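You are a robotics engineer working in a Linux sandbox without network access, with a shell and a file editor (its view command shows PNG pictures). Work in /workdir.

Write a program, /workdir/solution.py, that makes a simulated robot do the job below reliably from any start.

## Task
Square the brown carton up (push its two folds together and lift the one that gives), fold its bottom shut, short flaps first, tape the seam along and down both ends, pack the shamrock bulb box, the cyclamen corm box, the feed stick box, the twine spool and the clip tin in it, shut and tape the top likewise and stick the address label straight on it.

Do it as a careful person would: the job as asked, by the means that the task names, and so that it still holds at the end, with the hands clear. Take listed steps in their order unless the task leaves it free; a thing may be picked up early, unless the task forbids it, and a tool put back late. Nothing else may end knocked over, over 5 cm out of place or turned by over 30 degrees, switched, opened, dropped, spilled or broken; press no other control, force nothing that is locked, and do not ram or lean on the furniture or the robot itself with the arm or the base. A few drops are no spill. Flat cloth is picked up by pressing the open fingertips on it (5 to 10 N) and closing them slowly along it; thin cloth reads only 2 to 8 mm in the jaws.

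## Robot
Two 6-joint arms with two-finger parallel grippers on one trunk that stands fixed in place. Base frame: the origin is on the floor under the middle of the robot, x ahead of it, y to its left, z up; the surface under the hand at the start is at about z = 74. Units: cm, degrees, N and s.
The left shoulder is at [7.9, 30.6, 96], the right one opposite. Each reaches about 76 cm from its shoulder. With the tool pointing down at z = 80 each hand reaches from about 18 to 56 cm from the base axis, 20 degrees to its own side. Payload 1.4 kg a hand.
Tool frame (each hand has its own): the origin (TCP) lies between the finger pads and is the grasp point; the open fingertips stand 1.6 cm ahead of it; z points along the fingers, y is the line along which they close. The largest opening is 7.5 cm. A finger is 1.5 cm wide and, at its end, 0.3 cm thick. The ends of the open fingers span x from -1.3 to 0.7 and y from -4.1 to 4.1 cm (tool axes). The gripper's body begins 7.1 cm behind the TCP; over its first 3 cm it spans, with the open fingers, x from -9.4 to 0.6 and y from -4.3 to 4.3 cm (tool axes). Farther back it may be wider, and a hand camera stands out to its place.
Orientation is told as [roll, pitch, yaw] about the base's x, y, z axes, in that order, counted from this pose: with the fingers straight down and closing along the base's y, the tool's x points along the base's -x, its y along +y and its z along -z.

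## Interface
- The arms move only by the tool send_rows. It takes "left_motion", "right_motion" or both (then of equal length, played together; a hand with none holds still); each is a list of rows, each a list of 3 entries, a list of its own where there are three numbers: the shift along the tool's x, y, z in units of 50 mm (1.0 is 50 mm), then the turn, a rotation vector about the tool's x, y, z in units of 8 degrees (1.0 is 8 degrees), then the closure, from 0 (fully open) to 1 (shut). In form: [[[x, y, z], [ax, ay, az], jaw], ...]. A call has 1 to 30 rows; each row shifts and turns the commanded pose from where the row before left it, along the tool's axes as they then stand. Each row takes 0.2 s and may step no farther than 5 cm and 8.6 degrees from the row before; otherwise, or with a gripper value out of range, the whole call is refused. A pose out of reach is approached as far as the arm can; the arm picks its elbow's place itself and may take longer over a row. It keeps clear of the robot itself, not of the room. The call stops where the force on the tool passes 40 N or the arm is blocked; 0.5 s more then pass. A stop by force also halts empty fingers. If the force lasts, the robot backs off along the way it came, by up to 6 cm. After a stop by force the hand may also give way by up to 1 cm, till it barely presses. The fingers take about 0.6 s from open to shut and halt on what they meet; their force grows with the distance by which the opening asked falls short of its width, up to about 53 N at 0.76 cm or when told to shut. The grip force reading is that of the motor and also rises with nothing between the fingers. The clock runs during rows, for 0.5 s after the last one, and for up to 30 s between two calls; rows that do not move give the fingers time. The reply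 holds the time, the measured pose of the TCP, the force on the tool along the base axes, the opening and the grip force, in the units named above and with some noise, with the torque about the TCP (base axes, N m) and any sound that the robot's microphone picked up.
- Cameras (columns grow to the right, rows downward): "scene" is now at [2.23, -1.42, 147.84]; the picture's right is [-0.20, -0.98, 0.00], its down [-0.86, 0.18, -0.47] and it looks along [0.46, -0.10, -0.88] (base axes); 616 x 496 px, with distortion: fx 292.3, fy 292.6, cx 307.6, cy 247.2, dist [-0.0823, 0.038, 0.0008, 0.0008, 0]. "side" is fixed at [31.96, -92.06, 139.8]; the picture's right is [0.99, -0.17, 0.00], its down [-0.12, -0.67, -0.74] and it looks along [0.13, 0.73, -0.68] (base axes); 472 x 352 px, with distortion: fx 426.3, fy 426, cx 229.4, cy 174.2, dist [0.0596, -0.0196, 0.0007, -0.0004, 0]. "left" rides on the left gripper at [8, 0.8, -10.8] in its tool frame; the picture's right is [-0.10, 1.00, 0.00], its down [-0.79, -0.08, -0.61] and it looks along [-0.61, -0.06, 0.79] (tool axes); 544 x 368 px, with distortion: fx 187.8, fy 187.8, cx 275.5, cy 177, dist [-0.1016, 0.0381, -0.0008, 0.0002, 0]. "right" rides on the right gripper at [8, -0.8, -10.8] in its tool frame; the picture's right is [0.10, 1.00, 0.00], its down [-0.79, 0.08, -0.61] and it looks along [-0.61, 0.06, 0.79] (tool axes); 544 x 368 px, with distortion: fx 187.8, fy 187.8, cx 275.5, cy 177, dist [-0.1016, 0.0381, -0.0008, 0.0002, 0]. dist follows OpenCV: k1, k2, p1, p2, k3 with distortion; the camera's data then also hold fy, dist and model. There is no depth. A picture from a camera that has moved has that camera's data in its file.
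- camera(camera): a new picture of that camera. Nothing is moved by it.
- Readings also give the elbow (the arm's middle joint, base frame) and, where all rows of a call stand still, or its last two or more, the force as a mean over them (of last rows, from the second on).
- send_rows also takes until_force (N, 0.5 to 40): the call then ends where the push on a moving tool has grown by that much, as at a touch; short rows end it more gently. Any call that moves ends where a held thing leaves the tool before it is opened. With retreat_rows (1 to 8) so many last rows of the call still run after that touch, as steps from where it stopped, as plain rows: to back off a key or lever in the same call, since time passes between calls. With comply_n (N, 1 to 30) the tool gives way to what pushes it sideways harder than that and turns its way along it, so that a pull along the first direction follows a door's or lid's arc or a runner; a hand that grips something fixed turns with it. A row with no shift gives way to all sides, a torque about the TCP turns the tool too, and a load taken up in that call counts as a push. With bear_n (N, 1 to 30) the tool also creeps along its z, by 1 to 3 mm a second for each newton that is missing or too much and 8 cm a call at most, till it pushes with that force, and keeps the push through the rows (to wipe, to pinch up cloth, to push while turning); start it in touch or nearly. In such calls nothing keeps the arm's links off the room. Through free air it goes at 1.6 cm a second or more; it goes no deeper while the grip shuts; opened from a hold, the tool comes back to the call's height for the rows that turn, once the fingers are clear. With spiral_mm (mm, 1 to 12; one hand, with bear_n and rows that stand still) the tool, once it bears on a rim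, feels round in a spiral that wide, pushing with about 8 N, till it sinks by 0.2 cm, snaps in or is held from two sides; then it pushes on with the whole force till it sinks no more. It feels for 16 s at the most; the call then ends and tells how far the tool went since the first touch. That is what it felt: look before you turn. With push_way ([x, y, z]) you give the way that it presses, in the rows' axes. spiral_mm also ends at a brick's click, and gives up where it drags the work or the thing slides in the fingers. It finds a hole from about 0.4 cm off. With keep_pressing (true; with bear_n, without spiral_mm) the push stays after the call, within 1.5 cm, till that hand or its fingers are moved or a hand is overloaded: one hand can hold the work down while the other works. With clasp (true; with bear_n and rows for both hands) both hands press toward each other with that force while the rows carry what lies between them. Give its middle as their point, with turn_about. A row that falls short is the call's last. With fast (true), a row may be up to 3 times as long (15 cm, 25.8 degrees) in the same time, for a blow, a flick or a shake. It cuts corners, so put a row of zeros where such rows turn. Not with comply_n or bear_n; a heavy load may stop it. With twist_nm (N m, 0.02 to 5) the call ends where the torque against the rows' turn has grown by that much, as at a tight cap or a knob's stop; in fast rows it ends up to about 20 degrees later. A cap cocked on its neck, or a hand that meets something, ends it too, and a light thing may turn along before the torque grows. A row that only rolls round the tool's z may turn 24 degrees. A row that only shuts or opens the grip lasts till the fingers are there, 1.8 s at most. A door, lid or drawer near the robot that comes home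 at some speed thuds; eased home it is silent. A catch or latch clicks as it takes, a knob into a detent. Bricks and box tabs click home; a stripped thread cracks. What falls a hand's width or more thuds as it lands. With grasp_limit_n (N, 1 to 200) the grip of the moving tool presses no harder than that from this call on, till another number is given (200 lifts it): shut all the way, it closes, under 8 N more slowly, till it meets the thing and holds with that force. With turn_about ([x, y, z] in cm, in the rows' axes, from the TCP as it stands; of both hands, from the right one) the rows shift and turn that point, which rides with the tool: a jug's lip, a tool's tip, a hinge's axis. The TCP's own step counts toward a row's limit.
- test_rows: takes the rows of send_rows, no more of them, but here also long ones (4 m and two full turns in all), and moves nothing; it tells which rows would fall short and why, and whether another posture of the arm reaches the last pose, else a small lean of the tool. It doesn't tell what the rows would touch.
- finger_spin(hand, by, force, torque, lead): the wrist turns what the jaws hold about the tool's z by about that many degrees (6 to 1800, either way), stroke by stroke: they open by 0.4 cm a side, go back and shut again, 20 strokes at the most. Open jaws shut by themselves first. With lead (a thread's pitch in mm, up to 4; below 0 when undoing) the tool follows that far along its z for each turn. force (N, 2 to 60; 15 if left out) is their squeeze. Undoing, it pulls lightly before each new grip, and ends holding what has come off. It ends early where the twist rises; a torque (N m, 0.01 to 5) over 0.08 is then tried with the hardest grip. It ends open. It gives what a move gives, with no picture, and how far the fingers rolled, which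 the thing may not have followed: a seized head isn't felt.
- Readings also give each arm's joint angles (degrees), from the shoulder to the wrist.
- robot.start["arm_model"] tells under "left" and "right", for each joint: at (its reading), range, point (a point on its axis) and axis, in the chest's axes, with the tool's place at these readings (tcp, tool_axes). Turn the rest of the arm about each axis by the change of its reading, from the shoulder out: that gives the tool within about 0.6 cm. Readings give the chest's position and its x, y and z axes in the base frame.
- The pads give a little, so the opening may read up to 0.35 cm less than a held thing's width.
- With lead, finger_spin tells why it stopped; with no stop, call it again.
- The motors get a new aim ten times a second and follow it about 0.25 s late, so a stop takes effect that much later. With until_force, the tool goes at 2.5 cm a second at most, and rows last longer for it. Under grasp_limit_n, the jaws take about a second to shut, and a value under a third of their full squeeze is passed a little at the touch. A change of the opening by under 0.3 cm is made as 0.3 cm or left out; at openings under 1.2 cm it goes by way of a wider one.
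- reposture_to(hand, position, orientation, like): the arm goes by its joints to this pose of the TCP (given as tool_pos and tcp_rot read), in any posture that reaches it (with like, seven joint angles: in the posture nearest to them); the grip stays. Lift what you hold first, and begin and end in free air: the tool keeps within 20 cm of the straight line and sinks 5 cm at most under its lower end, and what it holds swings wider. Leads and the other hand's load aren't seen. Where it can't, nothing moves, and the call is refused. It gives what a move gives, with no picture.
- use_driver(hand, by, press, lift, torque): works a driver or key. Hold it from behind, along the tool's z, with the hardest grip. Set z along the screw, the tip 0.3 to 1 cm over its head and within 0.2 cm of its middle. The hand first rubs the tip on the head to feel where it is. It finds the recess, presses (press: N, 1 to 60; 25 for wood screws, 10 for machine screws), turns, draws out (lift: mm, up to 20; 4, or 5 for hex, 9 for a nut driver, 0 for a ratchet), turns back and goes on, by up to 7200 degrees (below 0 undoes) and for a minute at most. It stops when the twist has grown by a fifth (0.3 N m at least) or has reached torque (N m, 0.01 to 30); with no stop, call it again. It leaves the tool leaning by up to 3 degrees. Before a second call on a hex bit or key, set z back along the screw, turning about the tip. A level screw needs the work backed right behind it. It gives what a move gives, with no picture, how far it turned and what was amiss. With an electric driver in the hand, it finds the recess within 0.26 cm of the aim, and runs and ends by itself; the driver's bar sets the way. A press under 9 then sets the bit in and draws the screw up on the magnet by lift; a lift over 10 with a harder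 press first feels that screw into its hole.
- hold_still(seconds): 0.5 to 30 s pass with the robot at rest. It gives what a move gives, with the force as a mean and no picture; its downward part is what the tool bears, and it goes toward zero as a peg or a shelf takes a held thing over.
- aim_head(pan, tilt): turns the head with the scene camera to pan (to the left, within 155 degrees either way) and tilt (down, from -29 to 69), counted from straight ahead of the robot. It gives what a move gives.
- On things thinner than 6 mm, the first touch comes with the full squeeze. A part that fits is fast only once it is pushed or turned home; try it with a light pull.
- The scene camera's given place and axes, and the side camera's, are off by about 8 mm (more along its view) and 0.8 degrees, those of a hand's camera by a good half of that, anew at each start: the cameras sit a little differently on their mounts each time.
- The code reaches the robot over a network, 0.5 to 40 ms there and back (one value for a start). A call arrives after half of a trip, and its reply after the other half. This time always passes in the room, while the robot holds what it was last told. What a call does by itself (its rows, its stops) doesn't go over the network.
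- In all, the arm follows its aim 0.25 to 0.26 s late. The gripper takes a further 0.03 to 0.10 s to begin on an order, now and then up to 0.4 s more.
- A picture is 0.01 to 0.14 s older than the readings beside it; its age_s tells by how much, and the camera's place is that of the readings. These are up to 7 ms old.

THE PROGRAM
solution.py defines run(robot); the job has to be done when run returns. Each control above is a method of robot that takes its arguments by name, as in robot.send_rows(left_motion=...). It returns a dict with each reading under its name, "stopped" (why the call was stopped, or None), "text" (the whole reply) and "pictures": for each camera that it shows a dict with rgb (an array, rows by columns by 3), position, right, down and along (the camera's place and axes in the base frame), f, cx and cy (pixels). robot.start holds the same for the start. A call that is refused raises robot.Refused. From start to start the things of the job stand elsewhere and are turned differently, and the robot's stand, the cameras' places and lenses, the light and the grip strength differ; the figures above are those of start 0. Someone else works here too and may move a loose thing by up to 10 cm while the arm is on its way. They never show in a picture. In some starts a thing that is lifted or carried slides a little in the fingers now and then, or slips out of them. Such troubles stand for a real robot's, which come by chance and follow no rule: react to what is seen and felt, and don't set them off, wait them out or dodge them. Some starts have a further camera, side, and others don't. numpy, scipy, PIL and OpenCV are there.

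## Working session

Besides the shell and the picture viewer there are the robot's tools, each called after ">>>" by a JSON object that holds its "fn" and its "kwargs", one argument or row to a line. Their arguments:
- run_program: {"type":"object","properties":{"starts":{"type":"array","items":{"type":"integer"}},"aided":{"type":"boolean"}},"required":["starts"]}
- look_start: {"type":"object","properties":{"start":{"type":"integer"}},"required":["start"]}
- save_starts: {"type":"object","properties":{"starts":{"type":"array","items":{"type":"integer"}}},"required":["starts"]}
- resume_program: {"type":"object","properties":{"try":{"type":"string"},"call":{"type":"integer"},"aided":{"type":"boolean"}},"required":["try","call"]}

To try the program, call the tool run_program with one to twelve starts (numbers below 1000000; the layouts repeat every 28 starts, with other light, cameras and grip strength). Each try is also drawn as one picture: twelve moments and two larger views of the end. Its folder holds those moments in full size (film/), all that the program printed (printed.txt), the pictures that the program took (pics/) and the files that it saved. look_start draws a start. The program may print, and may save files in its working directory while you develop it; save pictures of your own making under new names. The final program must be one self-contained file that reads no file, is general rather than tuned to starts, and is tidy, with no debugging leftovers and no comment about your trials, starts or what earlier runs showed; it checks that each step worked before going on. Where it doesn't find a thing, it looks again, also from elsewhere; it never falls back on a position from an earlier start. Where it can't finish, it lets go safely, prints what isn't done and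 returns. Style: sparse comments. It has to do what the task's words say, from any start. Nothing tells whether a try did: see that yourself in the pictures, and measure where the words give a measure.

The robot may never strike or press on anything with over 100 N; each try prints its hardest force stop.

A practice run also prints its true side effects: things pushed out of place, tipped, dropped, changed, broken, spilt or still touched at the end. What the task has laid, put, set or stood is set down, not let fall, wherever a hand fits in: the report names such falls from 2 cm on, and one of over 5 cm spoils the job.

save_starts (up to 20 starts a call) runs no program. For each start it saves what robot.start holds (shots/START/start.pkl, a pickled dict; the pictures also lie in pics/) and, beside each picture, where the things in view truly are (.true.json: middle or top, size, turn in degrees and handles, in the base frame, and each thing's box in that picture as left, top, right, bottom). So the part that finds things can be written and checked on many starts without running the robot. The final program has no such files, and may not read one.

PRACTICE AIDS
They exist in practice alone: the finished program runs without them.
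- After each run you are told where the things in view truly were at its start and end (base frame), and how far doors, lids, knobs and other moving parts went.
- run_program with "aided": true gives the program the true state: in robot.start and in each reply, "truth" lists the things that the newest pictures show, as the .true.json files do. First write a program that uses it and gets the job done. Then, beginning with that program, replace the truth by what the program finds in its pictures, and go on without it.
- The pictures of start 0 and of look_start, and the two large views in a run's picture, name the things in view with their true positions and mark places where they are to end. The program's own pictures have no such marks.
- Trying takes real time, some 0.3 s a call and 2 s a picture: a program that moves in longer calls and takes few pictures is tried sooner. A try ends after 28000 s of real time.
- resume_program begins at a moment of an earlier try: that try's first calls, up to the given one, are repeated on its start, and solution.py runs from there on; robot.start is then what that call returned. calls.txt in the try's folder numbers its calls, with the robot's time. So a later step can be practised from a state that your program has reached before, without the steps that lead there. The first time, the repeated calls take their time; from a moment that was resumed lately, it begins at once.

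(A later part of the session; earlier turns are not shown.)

View /workdir/v/a.png

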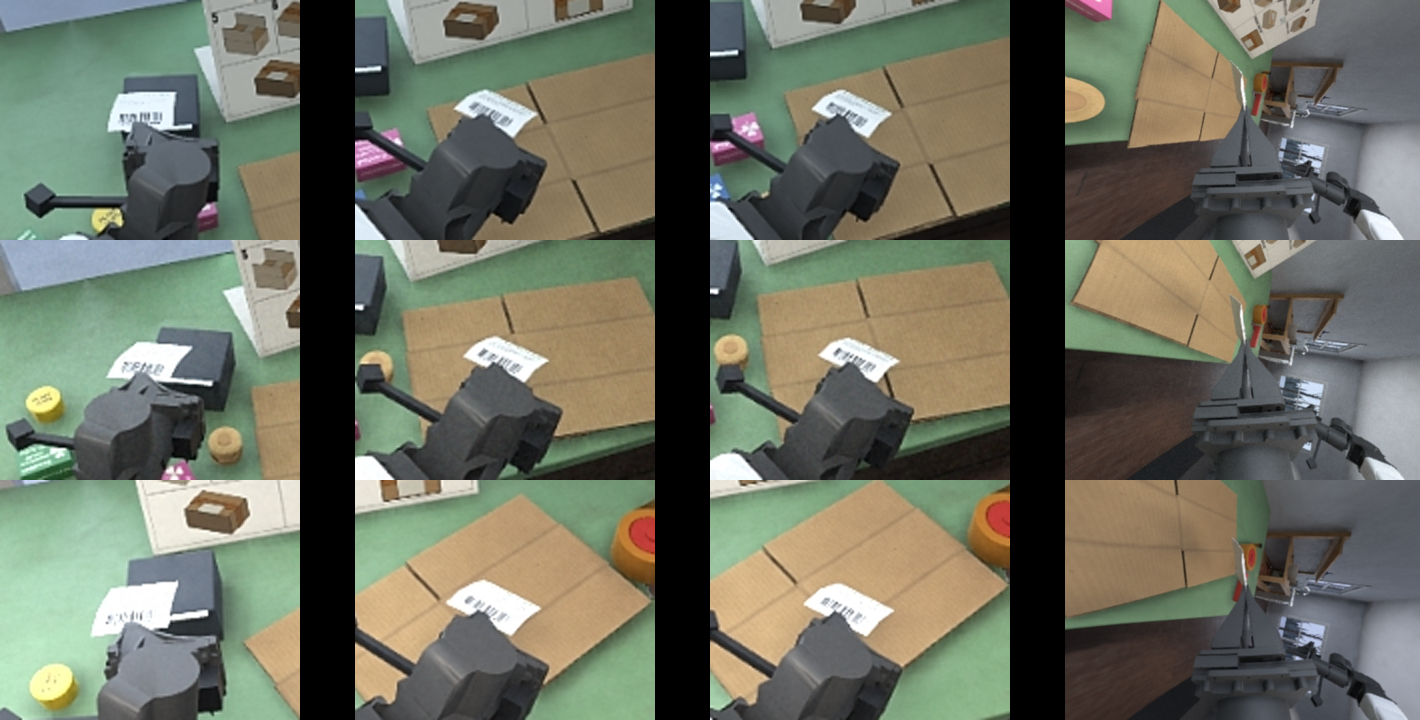

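```bash
cd /workdir && wc -l src/*.py && ls tools exp
```

```text
   143 src/a_kin.py
   219 src/b_rig.py
    46 src/c_shape.py
   147 src/d_plan.py
   114 src/e_things.py
   311 src/f_see.py
   141 src/g_eyes.py
   243 src/h_square.py
   117 src/i_fold.py
   144 src/j_tape.py
   187 src/k_pack.py
    42 src/l_label.py
   116 src/m_job.py
  1970 total
exp:
e1.py
e10.py
e11.py
e12.py
e13.py
e14.py
e15.py
e16.py
e17.py
e18.py
e19.py
e2.py
e20.py
e21.py
e22.py
e23.py
e24.py
e25.py
e26.py
e27.py
e28.py
e29.py
e3.py
e30.py
e31.py
e32.py
e33.py
e4.py
e5.py
e6.py
e7.py
e8.py
e9.py
e9b.py
job.py
peek.py
pre1.py
probe.py
x1.py
x2.py

tools:
at.py
cal.py
clasp.py
dbg.py
devcal.py
drawlay.py
dry.py
dry2.py
dry_more.py
dryall.sh
grip.py
gunsearch.py
heard.py
last.sh
layouts.py
lg.sh
ls_starts.py
meet.py
mk.sh
mont.py
off.py
offline.sh
reach.py
rollfit.py
sc.sh
sub.py
sum.sh
tables.pkl
tables.py
vis.py
zoom.py
```

```bash
cd /workdir && cat src/a_kin.py src/b_rig.py src/c_shape.py
```

```text
import re
from functools import lru_cache, partial
from itertools import product

import numpy as np
import cv2
from scipy.optimize import least_squares
from scipy.spatial.distance import cdist
from scipy.spatial.transform import Rotation

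HANDS = ("left", "right")
X, Y, Z = np.eye(3)
DOWN = np.diag([-1.0, 1.0, -1.0])


def vec(*a):
    return np.array(a, float)


def unit(v):
    v = np.asarray(v, float)
    return v / np.linalg.norm(v)


def turn(axis, degrees):
    return Rotation.from_rotvec(unit(axis) * np.radians(degrees)).as_matrix()


def rpy(roll, pitch, yaw):
    return Rotation.from_euler("xyz", [roll, pitch, yaw], degrees=True).as_matrix() @ DOWN


def to_rpy(R):
    return Rotation.from_matrix(R @ DOWN).as_euler("xyz", degrees=True)


def rotvec(R):
    return np.degrees(Rotation.from_matrix(R).as_rotvec())


def from_rotvec(v):
    return Rotation.from_rotvec(np.radians(v)).as_matrix()


def aim(z, x):
    """Tool axes with the fingers along z and the camera's side toward x."""
    z = unit(z)
    x = unit(np.asarray(x, float) - z * np.dot(x, z))
    return np.column_stack([x, cross(z, x), z])


def cross(a, b):
    return np.array([a[1] * b[2] - a[2] * b[1], a[2] * b[0] - a[0] * b[2], a[0] * b[1] - a[1] * b[0]])


def sin(degrees):
    return np.sin(np.radians(degrees))


def cos(degrees):
    return np.cos(np.radians(degrees))


def heading(degrees):
    return vec(cos(degrees), sin(degrees), 0)


def bearing(v):
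    return np.degrees(np.arctan2(v[1], v[0]))


def wrap(a, period=360.0):
    return (a + period / 2) % period - period / 2


# Arm: base yaw, three parallel pitch joints, a side bend and a roll.
UPPER, FORE, FORE_BEND, WRIST, HAND, HAND_SIDE = 26.4, 25.22, 13.76, 7.4, 16.65, 4.42
LIMITS = np.array([[-148, 173], [-88, 118], [2, 175], [-88, 88], [-88, 88], [-118, 118]], float)


def shoulder(hand):
    return vec(6, 30 if hand == "left" else -30, 96)


def solve_arm(hand, p, R):
    """Joint angles, their least margin to a limit (degrees) and the elbow and wrist places."""
    w = p - R @ vec(HAND_SIDE, 0, HAND) - shoulder(hand)
    q1 = np.arctan2(w[1], w[0])
    u, n = vec(np.cos(q1), np.sin(q1), 0), vec(-np.sin(q1), np.cos(q1), 0)
    z = R[:, 2]
    pitch = np.arctan2(z @ u, z[2]) % (2 * np.pi)
    q5 = np.arcsin(np.clip(z @ n, -1, 1))
    x0 = u * np.cos(pitch) - Z * np.sin(pitch)
    q6 = np.arctan2(R[:, 0] @ cross(z, x0), R[:, 0] @ x0)
    r, h = w @ u - WRIST * np.sin(pitch) - 2.0, w[2] - WRIST * np.cos(pitch)
    d = np.hypot(r, h)
    c = (d * d - UPPER**2 - FORE**2) / (2 * UPPER * FORE)
    bend = np.arccos(np.clip(c, -1, 1))
    q2 = np.arctan2(r, h) - np.arctan2(FORE * np.sin(bend), UPPER + FORE * np.cos(bend))
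    q = np.degrees([q1, q2, bend, 0, q5, q6])
    q[2] += FORE_BEND
    q[3] = wrap(np.degrees(pitch) - q[1] - q[2])
    low, high = q - LIMITS[:, 0], LIMITS[:, 1] - q
    low[0] = high[0] = 140 - abs(q[0])
    low[2] = np.degrees(bend) - 10 if c < 1 else -10 - 100 * (c - 1)
    elbow = shoulder(hand) + u * (2 + UPPER * np.sin(q2)) + Z * UPPER * np.cos(q2)
    return q, min(low.min(), high.min()), elbow, shoulder(hand) + u * (r + 2) + Z * h


def margin(hand, p, R):
    return solve_arm(hand, np.asarray(p, float), R)[1]


def chain(hand, q):
    """Points on the joint axes, the axes, and the tool's pose."""
    q = np.radians(q)
    u, n = vec(np.cos(q[0]), np.sin(q[0]), 0), vec(-np.sin(q[0]), np.cos(q[0]), 0)
    pitch = q[1] + q[2] + q[3]
    upper, fore, wrist = (u * np.sin(a) + Z * np.cos(a) for a in (q[1], q[1] + q[2] - np.radians(FORE_BEND), pitch))
    points = shoulder(hand) + np.cumsum([0 * u, 2 * u, UPPER * upper, FORE * fore, WRIST * wrist, 0 * u], 0)
    x0 = u * np.cos(pitch) - Z * np.sin(pitch)
    z = wrist * np.cos(q[4]) + n * np.sin(q[4])
    y0 = n * np.cos(q[4]) - wrist * np.sin(q[4])
    x, y = x0 * np.cos(q[5]) + y0 * np.sin(q[5]), y0 * np.cos(q[5]) - x0 * np.sin(q[5])
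    return points, np.array([Z, n, n, n, -x0, z]), points[4] + HAND_SIDE * x + HAND * z, np.column_stack([x, y, z])


def joint_torques(hand, q, point, force):
    points, axes, _, _ = chain(hand, q)
    return (np.cross(point - points, force) * axes).sum(1) / 100


def reachable(hand, p, R, point=np.zeros(3)):
    """The pose itself or, beyond the joints' range, the nearest one that keeps the tool's point in place."""
    q, spare = solve_arm(hand, p, R)[:2]
    if spare >= 5:
        return p, R
    low, high = LIMITS[:, 0] + vec(15, 5.5, 27.5, 5.5, 5.5, 5.5), LIMITS[:, 1] - 5.5

    def miss(q):
        at, axes = chain(hand, q)[2:]
        return np.r_[8 * (at + axes @ point - p - R @ point), rotvec(R.T @ axes)]
    return chain(hand, least_squares(miss, np.clip(q, low + 0.1, high - 0.1), bounds=(low, high), xtol=1e-4).x)[2:]


class Failed(Exception):
    pass


# Ranges of log(green / red), log(green / blue) and log brightness, counted from the table's colour.
COLOURS = {
    "table": ((-0.12, 0.11), (-0.15, 0.15), (-1.6, 0.45)),
    "green": ((0.12, 1.0), (-0.08, 0.7), (-2.0, 0.6)),
    "pink": ((-1.5, -0.38), (-1.2, -0.27), (-1.5, 1.0)),
    "blue": ((-0.14, 0.8), (-1.3, -0.32), (-2.0, 0.8)),
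    "yellow": ((-0.4, -0.1), (0.25, 2.0), (-1.2, 0.9)),
    "tan": ((-0.58, -0.3), (0.0, 0.36), (-1.0, 0.7)),
    "white": ((-0.36, -0.12), (-0.34, -0.03), (0.15, 1.2)),
    "grey": ((-0.36, -0.05), (-0.5, -0.14), (-3.0, 1.2)),
    "card": ((-0.62, -0.24), (-0.08, 0.42), (-1.3, 0.6)),
    "tape": ((-1.2, -0.45), (0.42, 2.0), (-1.6, 0.5)),
    "red": ((-3.0, -0.85), (-0.6, 0.3), (-2.0, 0.5)),
    "warm": ((-3.0, -0.4), (-0.7, 2.0), (-2.0, 1.0)),
}


class Camera:
    def __init__(self, data):
        self.rgb = np.ascontiguousarray(data["rgb"])
        self.pos = np.array(data["position"], float)
        axes = np.column_stack([data["right"], data["down"], data["along"]])
        self.R = Rotation.from_matrix(axes).as_matrix()
        self.K = np.array([[data["f"], 0, data["cx"]], [0, data.get("fy", data["f"]), data["cy"]], [0, 0, 1]])
        self.dist = np.array(data.get("dist", np.zeros(5)), float)
        self.smooth = cv2.GaussianBlur(self.rgb.astype(np.float32), (0, 0), 0.7) + 4
        red, green, blue = cv2.split(np.log(self.smooth))
        tone = np.dstack([green - red, green - blue, (red + green + blue) / 3])
        table = tone[(np.abs(tone[..., 0] - 0.23) < 0.13) & (np.abs(tone[..., 1] - 0.22) < 0.12) & (tone[..., 2] > 4)]
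        self.tone = tone - (np.median(table, 0) if len(table) > 3000 else (0.23, 0.21, 4.9))

    def mask(self, *colours):
        return np.any([self.printed() if name == "print" else cv2.inRange(self.tone, *zip(*COLOURS[name])) for name in colours], 0)

    def printed(self):
        """Fine white print on green, which blurs to the table's colour."""
        light, table = self.tone[..., 2], self.mask("table")
        grain = cv2.GaussianBlur(np.abs(light - cv2.medianBlur(light, 5)), (0, 0), 1.5)
        return table & (light > -0.25) & (grain > 0.012 + 1.5 * np.median(grain[table]))

    def project(self, points):
        c = (np.asarray(points, float) - self.pos) @ self.R
        depth = np.maximum(c[..., 2], 1e-3)
        x, y = np.clip(c[..., 0] / depth, -4, 4), np.clip(c[..., 1] / depth, -4, 4)
        k1, k2, p1, p2, k3 = self.dist
        r2 = x * x + y * y
        k = np.polyval([k3, k2, k1, 1], np.minimum(r2, 4))
        u = x * k + 2 * p1 * x * y + p2 * (r2 + 2 * x * x)
        v = y * k + p1 * (r2 + 2 * y * y) + 2 * p2 * x * y
        return np.stack([u * self.K[0, 0] + self.K[0, 2], v * self.K[1, 1] + self.K[1, 2]], -1)

    def rays(self, pixels):
        px = np.asarray(pixels, float)
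        stop = (cv2.TERM_CRITERIA_COUNT, 20, 0)
        xy = cv2.undistortPointsIter(px.reshape(-1, 1, 2), self.K, self.dist, None, None, stop).reshape(px.shape)
        return np.concatenate([xy, np.ones(px.shape[:-1] + (1,))], -1) @ self.R.T

    def on_plane(self, pixels, point, normal=Z):
        if np.ndim(point) == 0:
            point = Z * point
        d = self.rays(pixels)
        return self.pos + d * (((point - self.pos) @ normal) / (d @ normal))[..., None]

    def cast(self, points, z):
        """Where the points appear on a level plane."""
        d = points - self.pos
        return self.pos + d * ((z - self.pos[2]) / np.minimum(d[..., 2:], -0.5))


GIVE = np.degrees(1 / vec(80, 80, 80, 10, 10, 10))
NO_PUSH = (np.zeros(3), np.zeros(3))


class Arm:
    """One arm's errors (joint zeros, base shift, camera mount) and the load that bends it."""

    def __init__(self, hand):
        self.hand = hand
        self.errors = np.zeros(15)
        self.loads = {}

    def true_pose(self, p, R, errors=None):
        errors = self.errors if errors is None else errors
        _, _, p, R = chain(self.hand, solve_arm(self.hand, p, R)[0] + errors[:6])
        return p + errors[6:9], R

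    def joints(self, p, R):
        return solve_arm(self.hand, p - self.errors[6:9], R)[0]

    def command(self, p, R, push):
        """The pose to ask for so that the tool comes to p, R, pushing with (force, point in the tool)."""
        q = self.joints(p, R)
        torque = np.zeros(6)
        for force, point in list(self.loads.values()) + [(-push[0], push[1])]:
            torque += joint_torques(self.hand, q, p - self.errors[6:9] + R @ point, force)
        return chain(self.hand, q - self.errors[:6] - GIVE * torque)[2:]

    def reach(self, p, R, push=NO_PUSH):
        """How many degrees the nearest joint stays from its limit."""
        plain = margin(self.hand, p - self.errors[6:9], R)
        return plain if plain < -5 else min(plain + 6, margin(self.hand, *self.command(p, R, push)))


class Rig:
    """Turns way points in true coordinates into rows."""

    def __init__(self, robot):
        self.robot = robot
        self.last = robot.start
        self.arms = {h: Arm(h) for h in HANDS}
        self.head_error = np.zeros(6)
        self.heard = ""
        self.cmd = {h: self.reading(h) for h in HANDS}
        self.goal = {}
        for h in HANDS:
            self.sync(h, 0.0)

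    def sync(self, hand, jaw=None):
        self.goal[hand] = [*self.pose(hand), self.goal[hand][2] if jaw is None else jaw, NO_PUSH]

    def reading(self, hand):
        return np.array(self.last[hand + "_tool_pos"], float), rpy(*self.last[hand + "_tcp_rot"])

    def pose(self, hand):
        return self.arms[hand].true_pose(*self.reading(hand))

    def opening(self, hand):
        return self.last[hand + "_opening"]

    def force(self, hand):
        return np.array(self.last.get(hand + "_mean force", self.last[hand + "_ft_force"]), float)

    def look(self, name):
        cam = Camera(self.robot.camera(camera=name)["pictures"][name])
        cam.name, cam.given = name, (cam.pos, cam.R)
        if name in HANDS:
            cam.reading, cam.opening = self.reading(name), self.opening(name)
        return self.place(cam)

    def place(self, cam, errors=None):
        pos, R = cam.given
        if cam.name in HANDS:
            errors = self.arms[cam.name].errors if errors is None else errors
            p0, R0 = cam.reading
            p1, R1 = self.arms[cam.name].true_pose(p0, R0, errors)
            cam.pos = p1 + R1 @ (R0.T @ (pos - p0) + errors[12:])
            cam.R = R1 @ from_rotvec(errors[9:12]) @ R0.T @ R
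        elif cam.name == "scene":
            errors = self.head_error if errors is None else errors
            cam.pos, cam.R = pos + R @ errors[3:], R @ from_rotvec(errors[:3])
        return cam

    def wait(self, seconds):
        self.last = self.robot.hold_still(seconds=seconds)

    def head(self, pan, tilt):
        self.last = self.robot.aim_head(pan=float(pan), tilt=float(tilt))

    def follow(self, paths, step=3.0, spin=7.0, **options):
        """paths: for each hand a list of (position, axes, jaw, push); None keeps the value before."""
        now = {h: self.goal[h] for h in paths}
        tracks = {h: [] for h in paths}
        for i in range(max(map(len, paths.values()))):
            goal, count = {}, 1
            for h, path in paths.items():
                given = (tuple(path[i]) if i < len(path) else ()) + (None,) * 4
                goal[h] = [now[h][k] if given[k] is None else given[k] for k in range(4)]
                far = max(np.linalg.norm(goal[h][0] - now[h][0]), np.linalg.norm(goal[h][0] - now[h][0] + 0.4 * (goal[h][3][0] - now[h][3][0]))) / step
                round_ = np.linalg.norm(rotvec(now[h][1].T @ goal[h][1])) / spin
                count = max(count, int(np.ceil(max(far, round_) - 1e-6)))
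            for h in paths:
                (p0, R0, _, f0), (p1, R1, jaw, f1) = now[h], goal[h]
                twist = rotvec(R0.T @ R1)
                for s in np.arange(1, count + 1) / count:
                    push = (f0[0] + (f1[0] - f0[0]) * s, f1[1] if f1[0].any() else f0[1])
                    tracks[h].append([p0 + (p1 - p0) * s, R0 @ from_rotvec(twist * s), jaw, push])
                now[h] = goal[h]
        return self.play(tracks, options)

    def play(self, tracks, options):
        """Gives False where the arms were stopped, or fell well short of a pose."""
        rows, stations = {h: [] for h in tracks}, []
        at = {h: self.cmd[h] for h in tracks}
        length = len(next(iter(tracks.values())))
        for i in range(length):
            to = {h: reachable(h, *self.arms[h].command(t[i][0], t[i][1], t[i][3]), t[i][3][1]) for h, t in tracks.items()}
            twist = {h: rotvec(at[h][1].T @ to[h][1]) for h in tracks}
            count = int(max(max(np.linalg.norm(to[h][0] - at[h][0]) / 4.9, np.linalg.norm(twist[h]) / 8.4) for h in tracks)) + 1
            for h in tracks:
                shift = (to[h][0] - at[h][0]) / count
                for k in range(count):
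                    R = at[h][1] @ from_rotvec(twist[h] * k / count)
                    rows[h].append([(R.T @ shift / 5).tolist(), (twist[h] / count / 8).tolist(), float(tracks[h][i][2])])
            at, stations = to, stations + [i] * count
        chunk = int(np.ceil(len(stations) / np.ceil(len(stations) / 30)))
        for i in range(0, len(stations), chunk):
            self.last = self.robot.send_rows(**{h + "_motion": r[i:i + chunk] for h, r in rows.items()}, **options)
            self.heard += self.last.get("heard", "")
            short = re.search(r"row (\d+): [^;]*; short by ([\d.]+) cm and ([\d.]+) degrees", self.last["text"])
            if self.last["stopped"] or "out of reach" in self.last["text"]:
                for h in tracks:
                    self.cmd[h] = self.reading(h)
                    self.sync(h, rows[h][i:i + chunk][-1][2])
                if self.last["stopped"] or not short or float(short[2]) > 2.5 or float(short[3]) > 10:
                    return False
                done = stations[i + int(short[1]) - 1] + 1
                return done == length or self.play({h: t[done:] for h, t in tracks.items()}, options)
        for h in tracks:
            self.cmd[h], self.goal[h] = at[h], tracks[h][-1]
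        return True

    def move(self, hand, p=None, R=None, jaw=None, push=None, **options):
        return self.follow({hand: [(p, R, jaw, push)]}, **options)


def edge_points(corners, closed=False, step=1.0):
    corners = np.array(list(corners) + [corners[0]] * closed, float)
    return np.vstack([np.linspace(a, b, int(np.linalg.norm(b - a) / step) + 2) for a, b in zip(corners, corners[1:])])


@lru_cache(64)
def hand_points(opening):
    """Points on the fingers, and on the rest of the hand, in the tool's frame."""
    fingers, body = [], []
    for side in (-1, 1):
        for inner in (0, 1):
            outline = [(0.7, 2.8, -6), (0.7, 2.8, -4.7), (0.7, 0.3, 1.6), (-0.6, 0.3, 1.6), (-3, 1.2, -1.2), (-6.5, 2.4, -4), (-9.4, 2.8, -5.3)]
            fingers.append(edge_points([(x, side * (opening / 2 + y * (1 - inner)), z) for x, y, z in outline], True))
    for z in (-6, -8.4):
        body.append(edge_points([(0.6, 4.5, z), (-9.4, 4.5, z), (-9.4, -4.5, z), (0.6, -4.5, z)], True, 1.5))
    ring = np.radians(np.arange(0, 360, 45))
    for z in (-10.5, -13, -16, -19):
        body.append(np.column_stack([2.9 * np.cos(ring) - HAND_SIDE, 2.9 * np.sin(ring), z + 0 * ring]))
    body.append(edge_points([(-1.5, 0, -12.2), (8, 0, -12.2)]))
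    for y in (-1.9, 1.9):
        body.append([(7.3, y, -12), (8.9, y, -10.4), (10.5, y, -12), (8.9, y, -13.6)])
    return np.vstack(fingers), np.vstack(body)


def arm_balls(hand, q):
    """Middles and radii of balls that cover the arm from the elbow to the wrist."""
    points, axes = chain(hand, q)[:2]
    along = (points[3] - points[2]) / FORE
    crook = points[2] + along * 4.5 + cross(along, axes[2]) * 4.8
    middles = np.vstack([np.linspace(points[1], points[2], 5), np.linspace(crook, points[3], 6), points[4], points[4] + axes[4] * 4.5])
    return middles, vec(4.5, 4.5, 4.5, 4.5, 5.5, 5.3, 4.2, 3.7, 3.5, 3.5, 4, 3.3, 3.3)


class Box:
    def __init__(self, middle, axes, size, name=""):
        self.middle, self.axes, self.half, self.name = np.array(middle, float), axes, np.array(size, float) / 2, name

    def distance(self, points):
        d = np.abs((points - self.middle) @ self.axes) - self.half
        return np.linalg.norm(np.maximum(d, 0), axis=-1) + np.minimum(d.max(-1), 0)

    def corners(self):
        signs = np.array([(i, j, k) for i in (-1, 1) for j in (-1, 1) for k in (-1, 1)])
        return self.middle + (signs * self.half) @ self.axes.T
```

```bash
cd /workdir && cat src/d_plan.py src/e_things.py src/g_eyes.py
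```

```text
TIP, FRONT = vec(0, 0, 1.6), vec(0.7, 0, 1.6)
PLATFORM = Box((0, 0, 76), np.eye(3), (32, 100, 20))
MAST = Box((0, 0, 115), np.eye(3), (8, 8, 70))
LOWEST = vec(-115, -80, 27, -80, -79, -109)
HIGHEST = vec(115, 108, 166, 80, 79, 109)


class Room:
    """What the arms have to keep clear of, and free paths among it."""

    def __init__(self, rig):
        self.rig = rig
        self.boxes = {}
        self.held = {h: np.zeros((0, 3)) for h in HANDS}
        self.rng = np.random.default_rng(0)

    def forget(self, name):
        self.boxes = {key: box for key, box in self.boxes.items() if not key.startswith(name)}

    def checker(self, hand, opening, skip=(), extra=(), other=None):
        """A function that gives, for true joint angles, the arm's points and their gaps."""
        name = HANDS[hand == "left"]
        own = np.vstack([*hand_points(opening), self.held[hand]])
        boxes = [b for key, b in self.boxes.items() if not key.startswith(tuple(skip))] + [PLATFORM, MAST, *extra]
        axes = np.hstack([b.axes for b in boxes])
        middles = np.hstack([b.middle @ b.axes for b in boxes])
        halves = np.hstack([b.half for b in boxes])
        balls, radii = shoulder(hand) - np.outer([2, 8], Z), vec(5, 5)
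        for p, R, jaw, *_ in [self.rig.goal[name]] if other is None else other:
            arm, thick = arm_balls(name, self.rig.arms[name].joints(p, R))
            rest = np.vstack([np.vstack(hand_points(7.5 * (1 - jaw)))[::3], self.held[name]]) @ R.T + p
            balls, radii = np.vstack([balls, arm, rest]), np.r_[radii, thick + 3, np.full(len(rest), 1.5)]
        shift = self.rig.arms[hand].errors[6:9]

        def gaps(q):
            p, R = chain(hand, q)[2:]
            arm, thick = arm_balls(hand, q)
            points = np.vstack([arm[5:], own @ R.T + p]) + shift
            thick = np.r_[thick[5:], np.zeros(len(own))]
            d = (np.abs(points @ axes - middles) - halves).reshape(len(points), -1, 3)
            d = np.sqrt((np.maximum(d, 0) ** 2).sum(-1)) + np.minimum(d.max(-1), 0)
            return points, np.minimum(d.min(1), (cdist(points, balls) - radii).min(1)) - thick
        return gaps

    def gap(self, hand, p, R, opening=7.5, **more):
        return self.checker(hand, opening, **more)(self.rig.arms[hand].joints(p, R))[1].min()

    def ease(self, hand, tip, R, point=TIP, opening=0.0, stiff=(1, 1, 1), near=None, wanted=2.0, play=90, slack=7, dip=90, **more):
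        """Turns the hand about its working point, as little as reach and clearance ask. Gives p, R and a cost."""
        gaps, arm = self.checker(hand, opening, **more), self.rig.arms[hand]
        ends = point + np.outer([-0.5, 0.5], Y) * opening

        def faults(v):
            axes = R @ from_rotvec(v)
            p = tip - axes @ point
            q, spare = solve_arm(hand, p - arm.errors[6:9], axes)[:2]
            points, d = gaps(q)
            away = cdist(points, ends @ axes.T + p).min(1)
            short = np.maximum(np.minimum(wanted, 0.3 * (away - 2.5)) - d, 0) * (away > 1.5)
            asked = q - arm.errors[:6]
            limits = np.maximum(np.r_[LOWEST + slack - asked, asked - HIGHEST + slack, 8 - spare, -57 * (axes[2, 2] + sin(dip))], 0)
            smooth = 0 * v if near is None else rotvec(near.T @ axes) * 0.06
            return np.r_[v * stiff * 0.05, max(np.hypot(*v[:2]) - play, 0) * 0.5, smooth, limits * 0.5, 2.5 * short.max(), 0.5 * np.linalg.norm(short)]

        first = np.zeros(3) if near is None else rotvec(R.T @ near) * (np.array(stiff) < 5)
        fit = least_squares(lambda u: faults(u - 1000), first + 1000, diff_step=3e-4, x_scale=10, max_nfev=15, ftol=3e-3)
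        R = R @ from_rotvec(fit.x - 1000)
        return tip - R @ point, R, fit.cost

    def stroke(self, hand, tips, choices, scenes=None, others=None, after=None, **more):
        """Poses along a working point's path, from the best of several nominal orientations (one, or one a step)."""
        best = (np.inf,)
        for choice in choices:
            poses, parts, near = [], [], after
            for i, tip in enumerate(tips):
                here = dict(more, **({"extra": scenes[i]} if scenes else {}), **({"other": [others[i]]} if others else {}))
                p, near, part = self.ease(hand, tip, choice if np.ndim(choice) == 2 else choice[i], near=near, **here)
                poses.append((p, near))
                parts.append(part)
                cost = (sum(parts) / len(tips) + max(parts)) / 2
                if cost > best[0]:
                    break
            else:
                best = (cost, poses)
        self.cost = best[0]
        return best[1]

    def path(self, hand, q0, q1, gap, wanted):
        """Joint angles along a way that keeps the wanted gap, or as much of it as the two ends allow."""
        zero = self.rig.arms[hand].errors[:6]
        low, high = np.minimum(LOWEST + zero, np.minimum(q0, q1)), np.maximum(HIGHEST + zero, np.maximum(q0, q1))
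        weight = vec(1, 1, 0.8, 0.45, 0.35, 0.3)
        ends = [(q, min(wanted, gap(q)) - 0.25) for q in (q0, q1)]

        def length(a, b):
            return np.linalg.norm((a - b) * weight, axis=-1)

        def free(a, b):
            count = int(length(a, b) / 1.5) + 2
            for i in self.rng.permutation(count):
                q = a + (b - a) * i / (count - 1)
                if gap(q) < min([wanted] + [g + 0.06 * wanted * length(q, e) for e, g in ends]):
                    return False
            return True

        route = [q0, q1] if free(q0, q1) else None
        trees = [[[q0]], [[q1]]]
        for attempt in range(1200):
            if route:
                break
            tree, other = trees[attempt % 2], trees[1 - attempt % 2]
            target = np.clip(q0 + (q1 - q0) * self.rng.random(6) + self.rng.normal(size=6) * (8 + attempt / 15) / weight, low, high)
            near = min(tree, key=lambda branch: length(branch[-1], target))
            target = near[-1] + (target - near[-1]) * min(1, self.rng.uniform(4, 30) / (length(near[-1], target) + 1e-9))
            if free(near[-1], target):
                tree.append(near + [target])
                near = min(other, key=lambda branch: length(branch[-1], target))
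                if free(target, near[-1]):
                    route = (tree[-1] + near[::-1])[::1 - 2 * (attempt % 2)]
        if not route and wanted > 0.7:
            return self.path(hand, q0, q1, gap, wanted / 2)
        if not route:
            raise Failed(f"no free way for the {hand} arm")
        for _ in range(40 if len(route) > 2 else 0):
            if len(route) > 2:
                i, j = np.sort(self.rng.choice(len(route) - 1, 2, replace=False))
                a, b = (route[k] + (route[k + 1] - route[k]) * self.rng.random() for k in (i, j))
                if free(a, b):
                    route = route[:i + 1] + [a, b] + route[j + 1:]
        along = np.r_[0, np.cumsum([max(length(a, b), np.abs(a - b).max() * 0.5) + 1e-9 for a, b in zip(route, route[1:])])]
        stations = np.linspace(0, along[-1], int(along[-1] / 3) + 2)[1:]
        return np.column_stack([np.interp(stations, along, column) for column in np.array(route).T])

    def travel(self, hand, p, R, jaw=None, wanted=3.0, **more):
        rig, arm = self.rig, self.rig.arms[hand]
        jaw = rig.goal[hand][2] if jaw is None else jaw
        near, R = reachable(hand, p - arm.errors[6:9], R)
        if np.linalg.norm(near + arm.errors[6:9] - p) > 2:
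            raise Failed(f"the {hand} arm does not reach {np.round(p)}")
        p = near + arm.errors[6:9]
        gaps = self.checker(hand, max(rig.opening(hand), 7.5 * (1 - jaw)), **more)
        route = self.path(hand, arm.joints(*rig.goal[hand][:2]), arm.joints(p, R), lambda q: gaps(q)[1].min(), wanted)
        poses = [chain(hand, q)[2:] for q in route]
        if not rig.follow({hand: [(at + arm.errors[6:9], axes, jaw, NO_PUSH) for at, axes in poses]}, step=4.8, spin=8.3):
            raise Failed(f"the {hand} arm was stopped on its way: {rig.last['stopped']}")


TABLE = 74.0
LONG, WIDE, CARD, FLAP = 24.35, 17.35, 0.35, 8.6
RIM = (5.1, 4.7)
BOTTOM_UP, LYING, UPRIGHT = -1, 0, 1


class Carton:
    """Axes: along the seam, across it, and from bottom to top. Walls 0 and 2 are the long ones; end 0 is the bottom."""

    def __init__(self, middle, axes, shear=90.0, flaps=None):
        self.middle, self.axes, self.shear = np.array(middle, float), axes, shear
        self.flaps = np.zeros((2, 4)) if flaps is None else np.array(flaps, float)

    def but(self, **changes):
        return Carton(**dict(vars(self), **changes))

    def wall(self, i):
        """Middle, direction, outward normal and length."""
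        a, b, h = self.axes.T
        side, sign = a * cos(self.shear) - b * sin(self.shear), 1 if i < 2 else -1
        if i % 2:
            return self.middle + sign * a * LONG / 2, side, sign * cross(h, side), WIDE
        return self.middle - sign * side * WIDE / 2, a, sign * b, LONG

    def flap(self, end, i, angle=None):
        """Hinge middle, hinge direction, direction toward the free edge and outward normal."""
        middle, along, out, _ = self.wall(i)
        up, angle = self.axes[:, 2] * (2 * end - 1), self.flaps[end, i] if angle is None else angle
        return middle + up * RIM[i % 2], along, up * cos(angle) - out * sin(angle), out * cos(angle) + up * sin(angle)

    def panels(self, without=()):
        boxes = []
        for i in range(4):
            middle, along, out, length = self.wall(i)
            boxes.append(Box(middle, np.column_stack([along, self.axes[:, 2], out]), (length + CARD, 2 * RIM[i % 2], CARD)))
            for end in (0, 1):
                if (end, i) not in without:
                    hinge, along, way, out = self.flap(end, i)
                    boxes.append(Box(hinge + way * FLAP / 2, np.column_stack([along, way, out]), (length - CARD, FLAP, CARD)))
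        return boxes

    def corners(self):
        return np.vstack([b.corners() for b in self.panels()])

    def on_table(self, lift=0.0):
        return self.but(middle=self.middle + Z * (TABLE + lift - self.corners()[:, 2].min()))

    def folded(self, angles):
        flaps = self.flaps.copy()
        flaps[self.upper, list(angles)] = list(angles.values())
        return self.but(flaps=flaps)

    def frame(self):
        """Level directions to the right along the seam and away from the robot, and the middle of the shut upper face."""
        ex = unit(self.axes[:, 0] * vec(1, 1, 0))
        return ex, cross(Z, ex), self.middle + Z * (RIM[0] + CARD / 2)

    def sides(self):
        """The near and the far long wall."""
        return (0, 2) if self.axes[:, 1] @ self.frame()[1] < 0 else (2, 0)

    @property
    def upper(self):
        return int(self.axes[2, 2] > 0)

    @property
    def limp(self):
        """The tube can shear until the short flaps are folded."""
        return not self.flaps.any()

    @property
    def stance(self):
        return round(self.axes[2, 2])

    def rolled(self, angle):
        return self.but(axes=self.axes @ turn(X, angle)).on_table()

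    def at(self, place, way):
        return self.but(middle=vec(*place[:2], self.middle[2]), axes=turn(Z, way - bearing(self.axes[:, 0])) @ self.axes)


def lying_carton(foot, ex, shear):
    """foot: the middle of the wall that lies on the table."""
    middle = vec(*foot[:2], TABLE + CARD / 2) + (ex * cos(shear) + Z * sin(shear)) * WIDE / 2
    return Carton(middle, np.column_stack([ex, -Z, cross(Z, ex)]), shear)


class Item:
    def __init__(self, name, middle, yaw, size):
        self.name, self.middle, self.yaw, self.size = name, np.array(middle, float), yaw, np.array(size, float)
        self.round = size[0] == size[1]

    def at(self, place, yaw, floor=TABLE):
        return Item(self.name, vec(*place[:2], floor + self.size[2] / 2), yaw, self.size)

    def box(self):
        return Box(self.middle, turn(Z, self.yaw), self.size)

    def rim(self):
        if self.round:
            return self.middle + np.array([heading(a) for a in range(0, 360, 30)]) * self.size[0] / 2
        return edge_points(self.box().corners()[[0, 2, 6, 4]] + Z * self.size[2] / 2, True, 1.5)

    def yaws(self):
        return self.yaw + np.arange(0, 360, 20 if self.round else 180)

    def grip(self, yaw, lean, bank=0.0):
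        """The fingers lean toward the yaw, and bank sideways."""
        way = heading(yaw)
        R = turn(way, bank) @ aim(way * sin(lean) - Z * cos(lean), -way)
        height = max(self.size[2] / 2 - 0.9, 2.1 - self.size[2] / 2)
        return self.middle + Z * height - way * (0.4 if self.round else 1.1) * sin(lean) / sin(33), R


ASIDE = {"left": (vec(20, 54, 102), rpy(0, -15, 55)), "right": (vec(17, -58, 101), rpy(0, -15, -65))}
REST = {"left": (vec(26, 46, 102), rpy(0, -20, 25)), "right": (vec(24, -52, 103), rpy(0, -20, -40))}
SWEEP = {"left": [(-10, 40, 60, 65, 35, -80), (20, 20, 130, -45, -70, -75), (30, 35, 90, 75, -50, -65),
                  (30, 20, 90, 75, -45, 80), (-5, 30, 90, 65, 40, 65), (-15, 30, 110, -35, 65, 65)],
         "right": [(-25, 20, 95, 75, 40, -85), (30, 0, 125, 55, -65, -105), (30, 35, 90, 75, -50, -65),
                   (25, 0, 130, 65, -65, 40), (15, -25, 120, 45, 40, 65), (-25, 5, 125, 65, 45, 100)]}


def gun_boxes(place):
    middle, axes = lying_gun(place)
    parts = {"roll": ((3.9, 1), 0, (10.5, 6.2, 5.8)), "roll across": ((3.9, 1), 90, (10.5, 6.2, 5.8)),
             "nose": ((10.5, -3.4), -20, (10, 5, 5.8)), "handle": ((-8.4, -1.65), 0, (14, 3, 3.4))}
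    return {"gun " + key: Box(middle + axes @ vec(*at, 0), turn(Z, place[2] + yaw), size) for key, (at, yaw, size) in parts.items()}


class Eyes:
    """What is known of the things, and the looks that keep it true."""

    def __init__(self, robot):
        self.rig = Rig(robot)
        self.room = Room(self.rig)
        self.carton = self.gun = self.grip = self.feeder = self.table = self.sought = None
        self.items, self.packed = {}, {}

    def go(self, hand, p, R, jaw=None, wanted=2.5, **more):
        self.room.travel(hand, p, R, jaw, wanted, extra=self.carton.panels() if self.carton else (), **more)

    def rest(self, *hands, poses=REST):
        for hand in hands:
            if np.linalg.norm(self.rig.goal[hand][0] - poses[hand][0]) > 2:
                self.go(hand, *poses[hand], wanted=3)

    def survey(self):
        """Finds all things, and the arms' errors from many views of the table and the flat carton."""
        rig, room = self.rig, self.room
        room.boxes = {"low": Box((70, 0, 70), np.eye(3), (106, 200, 28)), "far": Box((80, -20, 90), np.eye(3), (46, 120, 26))}
        rig.head(-15, 52)
        for _ in range(3):
            self.rest(*HANDS, poses=ASIDE)
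            cams = [rig.look("scene")]
            flat = find_flat(cams[0])
            if flat is None:
                rig.head(-15 + room.rng.uniform(-15, 15), 56)
                continue
            self.table, flat = calibrate(rig, cams, find_table(cams[0]), flat, (8, 4, 3))
            middle = vec(*flat[:2], 0) + heading(flat[2]) * 8.5
            for hand in HANDS:
                for q in SWEEP[hand]:
                    self.go(hand, *chain(hand, q + np.eye(6)[0] * bearing(middle - shoulder(hand)))[2:], wanted=3)
                    rig.wait(0.5)
                    cams.append(rig.look(hand))
                self.rest(hand, poses=ASIDE)
            cams.append(rig.look("scene"))
            after, _, seen = refine(cams[-1:], flat_carton, flat, ("card",), (2, 2, 5))
            if seen > 0.5 and (np.abs(after - flat) < (0.4, 0.4, 1)).all():
                break
        else:
            raise Failed("the flat carton was not found lying still")
        self.table, flat = calibrate(rig, cams, self.table, flat, (30, 20, 10, 5, 3))
        self.carton = lying_carton(flat, heading(flat[2]), 2)
        poster = poster_box(find_poster(cams[-1], self.table))
        room.boxes = {"table": table_box(*self.table, 8), "poster": Box(poster.middle + poster.axes[:, 0], poster.axes, poster.half * 2 + (3, 2, 2))}
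        front, left = self.table
        self.seek("label", self.see_feeder, vec(front + 30, left - 30, 0), 25, cams[-1])
        self.seek("tape gun", self.see_gun, vec(front + 25, left - 95, 0), 25, cams[-1])
        for name in ITEMS:
            self.seek(name, partial(self.see_item, name), vec(front + 30, left - 25, 0), 36, cams[-1])

    def seek(self, name, see, near, reach, cam=None):
        """Looks from the head, then with the arms out of the view, then through a hand's camera."""
        rig = self.rig
        if see(cam or rig.look("scene"), near, reach):
            return
        self.rest(*HANDS, poses=ASIDE)
        if see(rig.look("scene"), near, max(reach, 25)):
            return
        hand = HANDS[int(near[1] < -15)]
        for swing in (0, 25, -25):
            way = bearing(near - shoulder(hand)) + swing
            self.go(hand, shoulder(hand) + heading(way) * 34 + Z * 9, rpy(0, -35, way))
            if see(rig.look(hand), near, max(reach, 25)):
                return
        raise Failed(f"the {name} was not found")

    def look_again(self, hand, name, see, near):
        """From where the hand hovers; a thing that was just found from elsewhere is not sought a second time."""
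        just, self.sought = self.sought == name, None
        if not see(self.rig.look(hand), near, 12) and not just:
            self.seek(name, see, near, 12)
            self.sought = name

    def hidden(self, cam, *but):
        """The pixels that show something other than the open table: known large things and the arms."""
        solids = [b.corners() for key, b in self.room.boxes.items() if not key.startswith(("table", "item", "feeder label", *but))]
        mask = covered(cam, solids + [b.corners() for b in self.carton.panels()], 2)
        mask |= ~covered(cam, [Box(vec(*self.table, TABLE) + (35, -60, 2.5), np.eye(3), (74, 124, 5)).corners()])
        return mask | arms_in_view(self.rig, cam)

    def see_feeder(self, cam, near, reach):
        place = find_feeder(cam, near, reach, self.hidden(cam, "feeder"))
        if place is not None:
            self.feeder = place
            self.room.boxes.update(feeder_boxes(place, 7.5))
        return place is not None

    def see_gun(self, cam, near, reach):
        place = find_gun(cam, near, reach, self.hidden(cam, "gun"))
        if place is not None:
            self.gun = place
            self.room.boxes.update(gun_boxes(place))
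        return place is not None

    def see_item(self, name, cam, near, reach):
        item = find_item(cam, name, near, reach, self.hidden(cam))
        if item:
            self.note(item)
        return item is not None

    def note(self, item):
        self.items[item.name] = item
        self.room.boxes["item " + item.name] = item.box()

    def see_carton(self, *guesses, reach=4.0, free=()):
        """Measures the carton where it is expected; failing that, farther round and with the free hands out of the view."""
        guesses = guesses or [self.carton]
        self.carton = guesses[0]
        for attempt, (far, turns) in enumerate(((reach, 14), (13, 35), (20, 60))):
            if attempt == 2:
                self.rest(*free)
            cam = self.rig.look("scene")
            shears = [c.but(shear=c.shear + more) for c in guesses for more in (0, -25, 20)[:3 if attempt and c.limp and c.shear > 70 else 1]]
            carton, seen, wrong = max((track(cam, c, far, turns, 12 * (c.limp and c.shear > 5)) for c in shears), key=lambda fit: fit[1] - 3 * fit[2])
            if seen > 0.3 and wrong < 0.12:
                self.carton = carton
                return carton
        raise Failed("the carton does not stand as it should")

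    def see_tube(self, near, angles, free=("right",)):
        return self.see_carton(*(lying_carton(near.wall(0)[0], near.axes[:, 0], a) for a in angles), reach=6, free=free)
```

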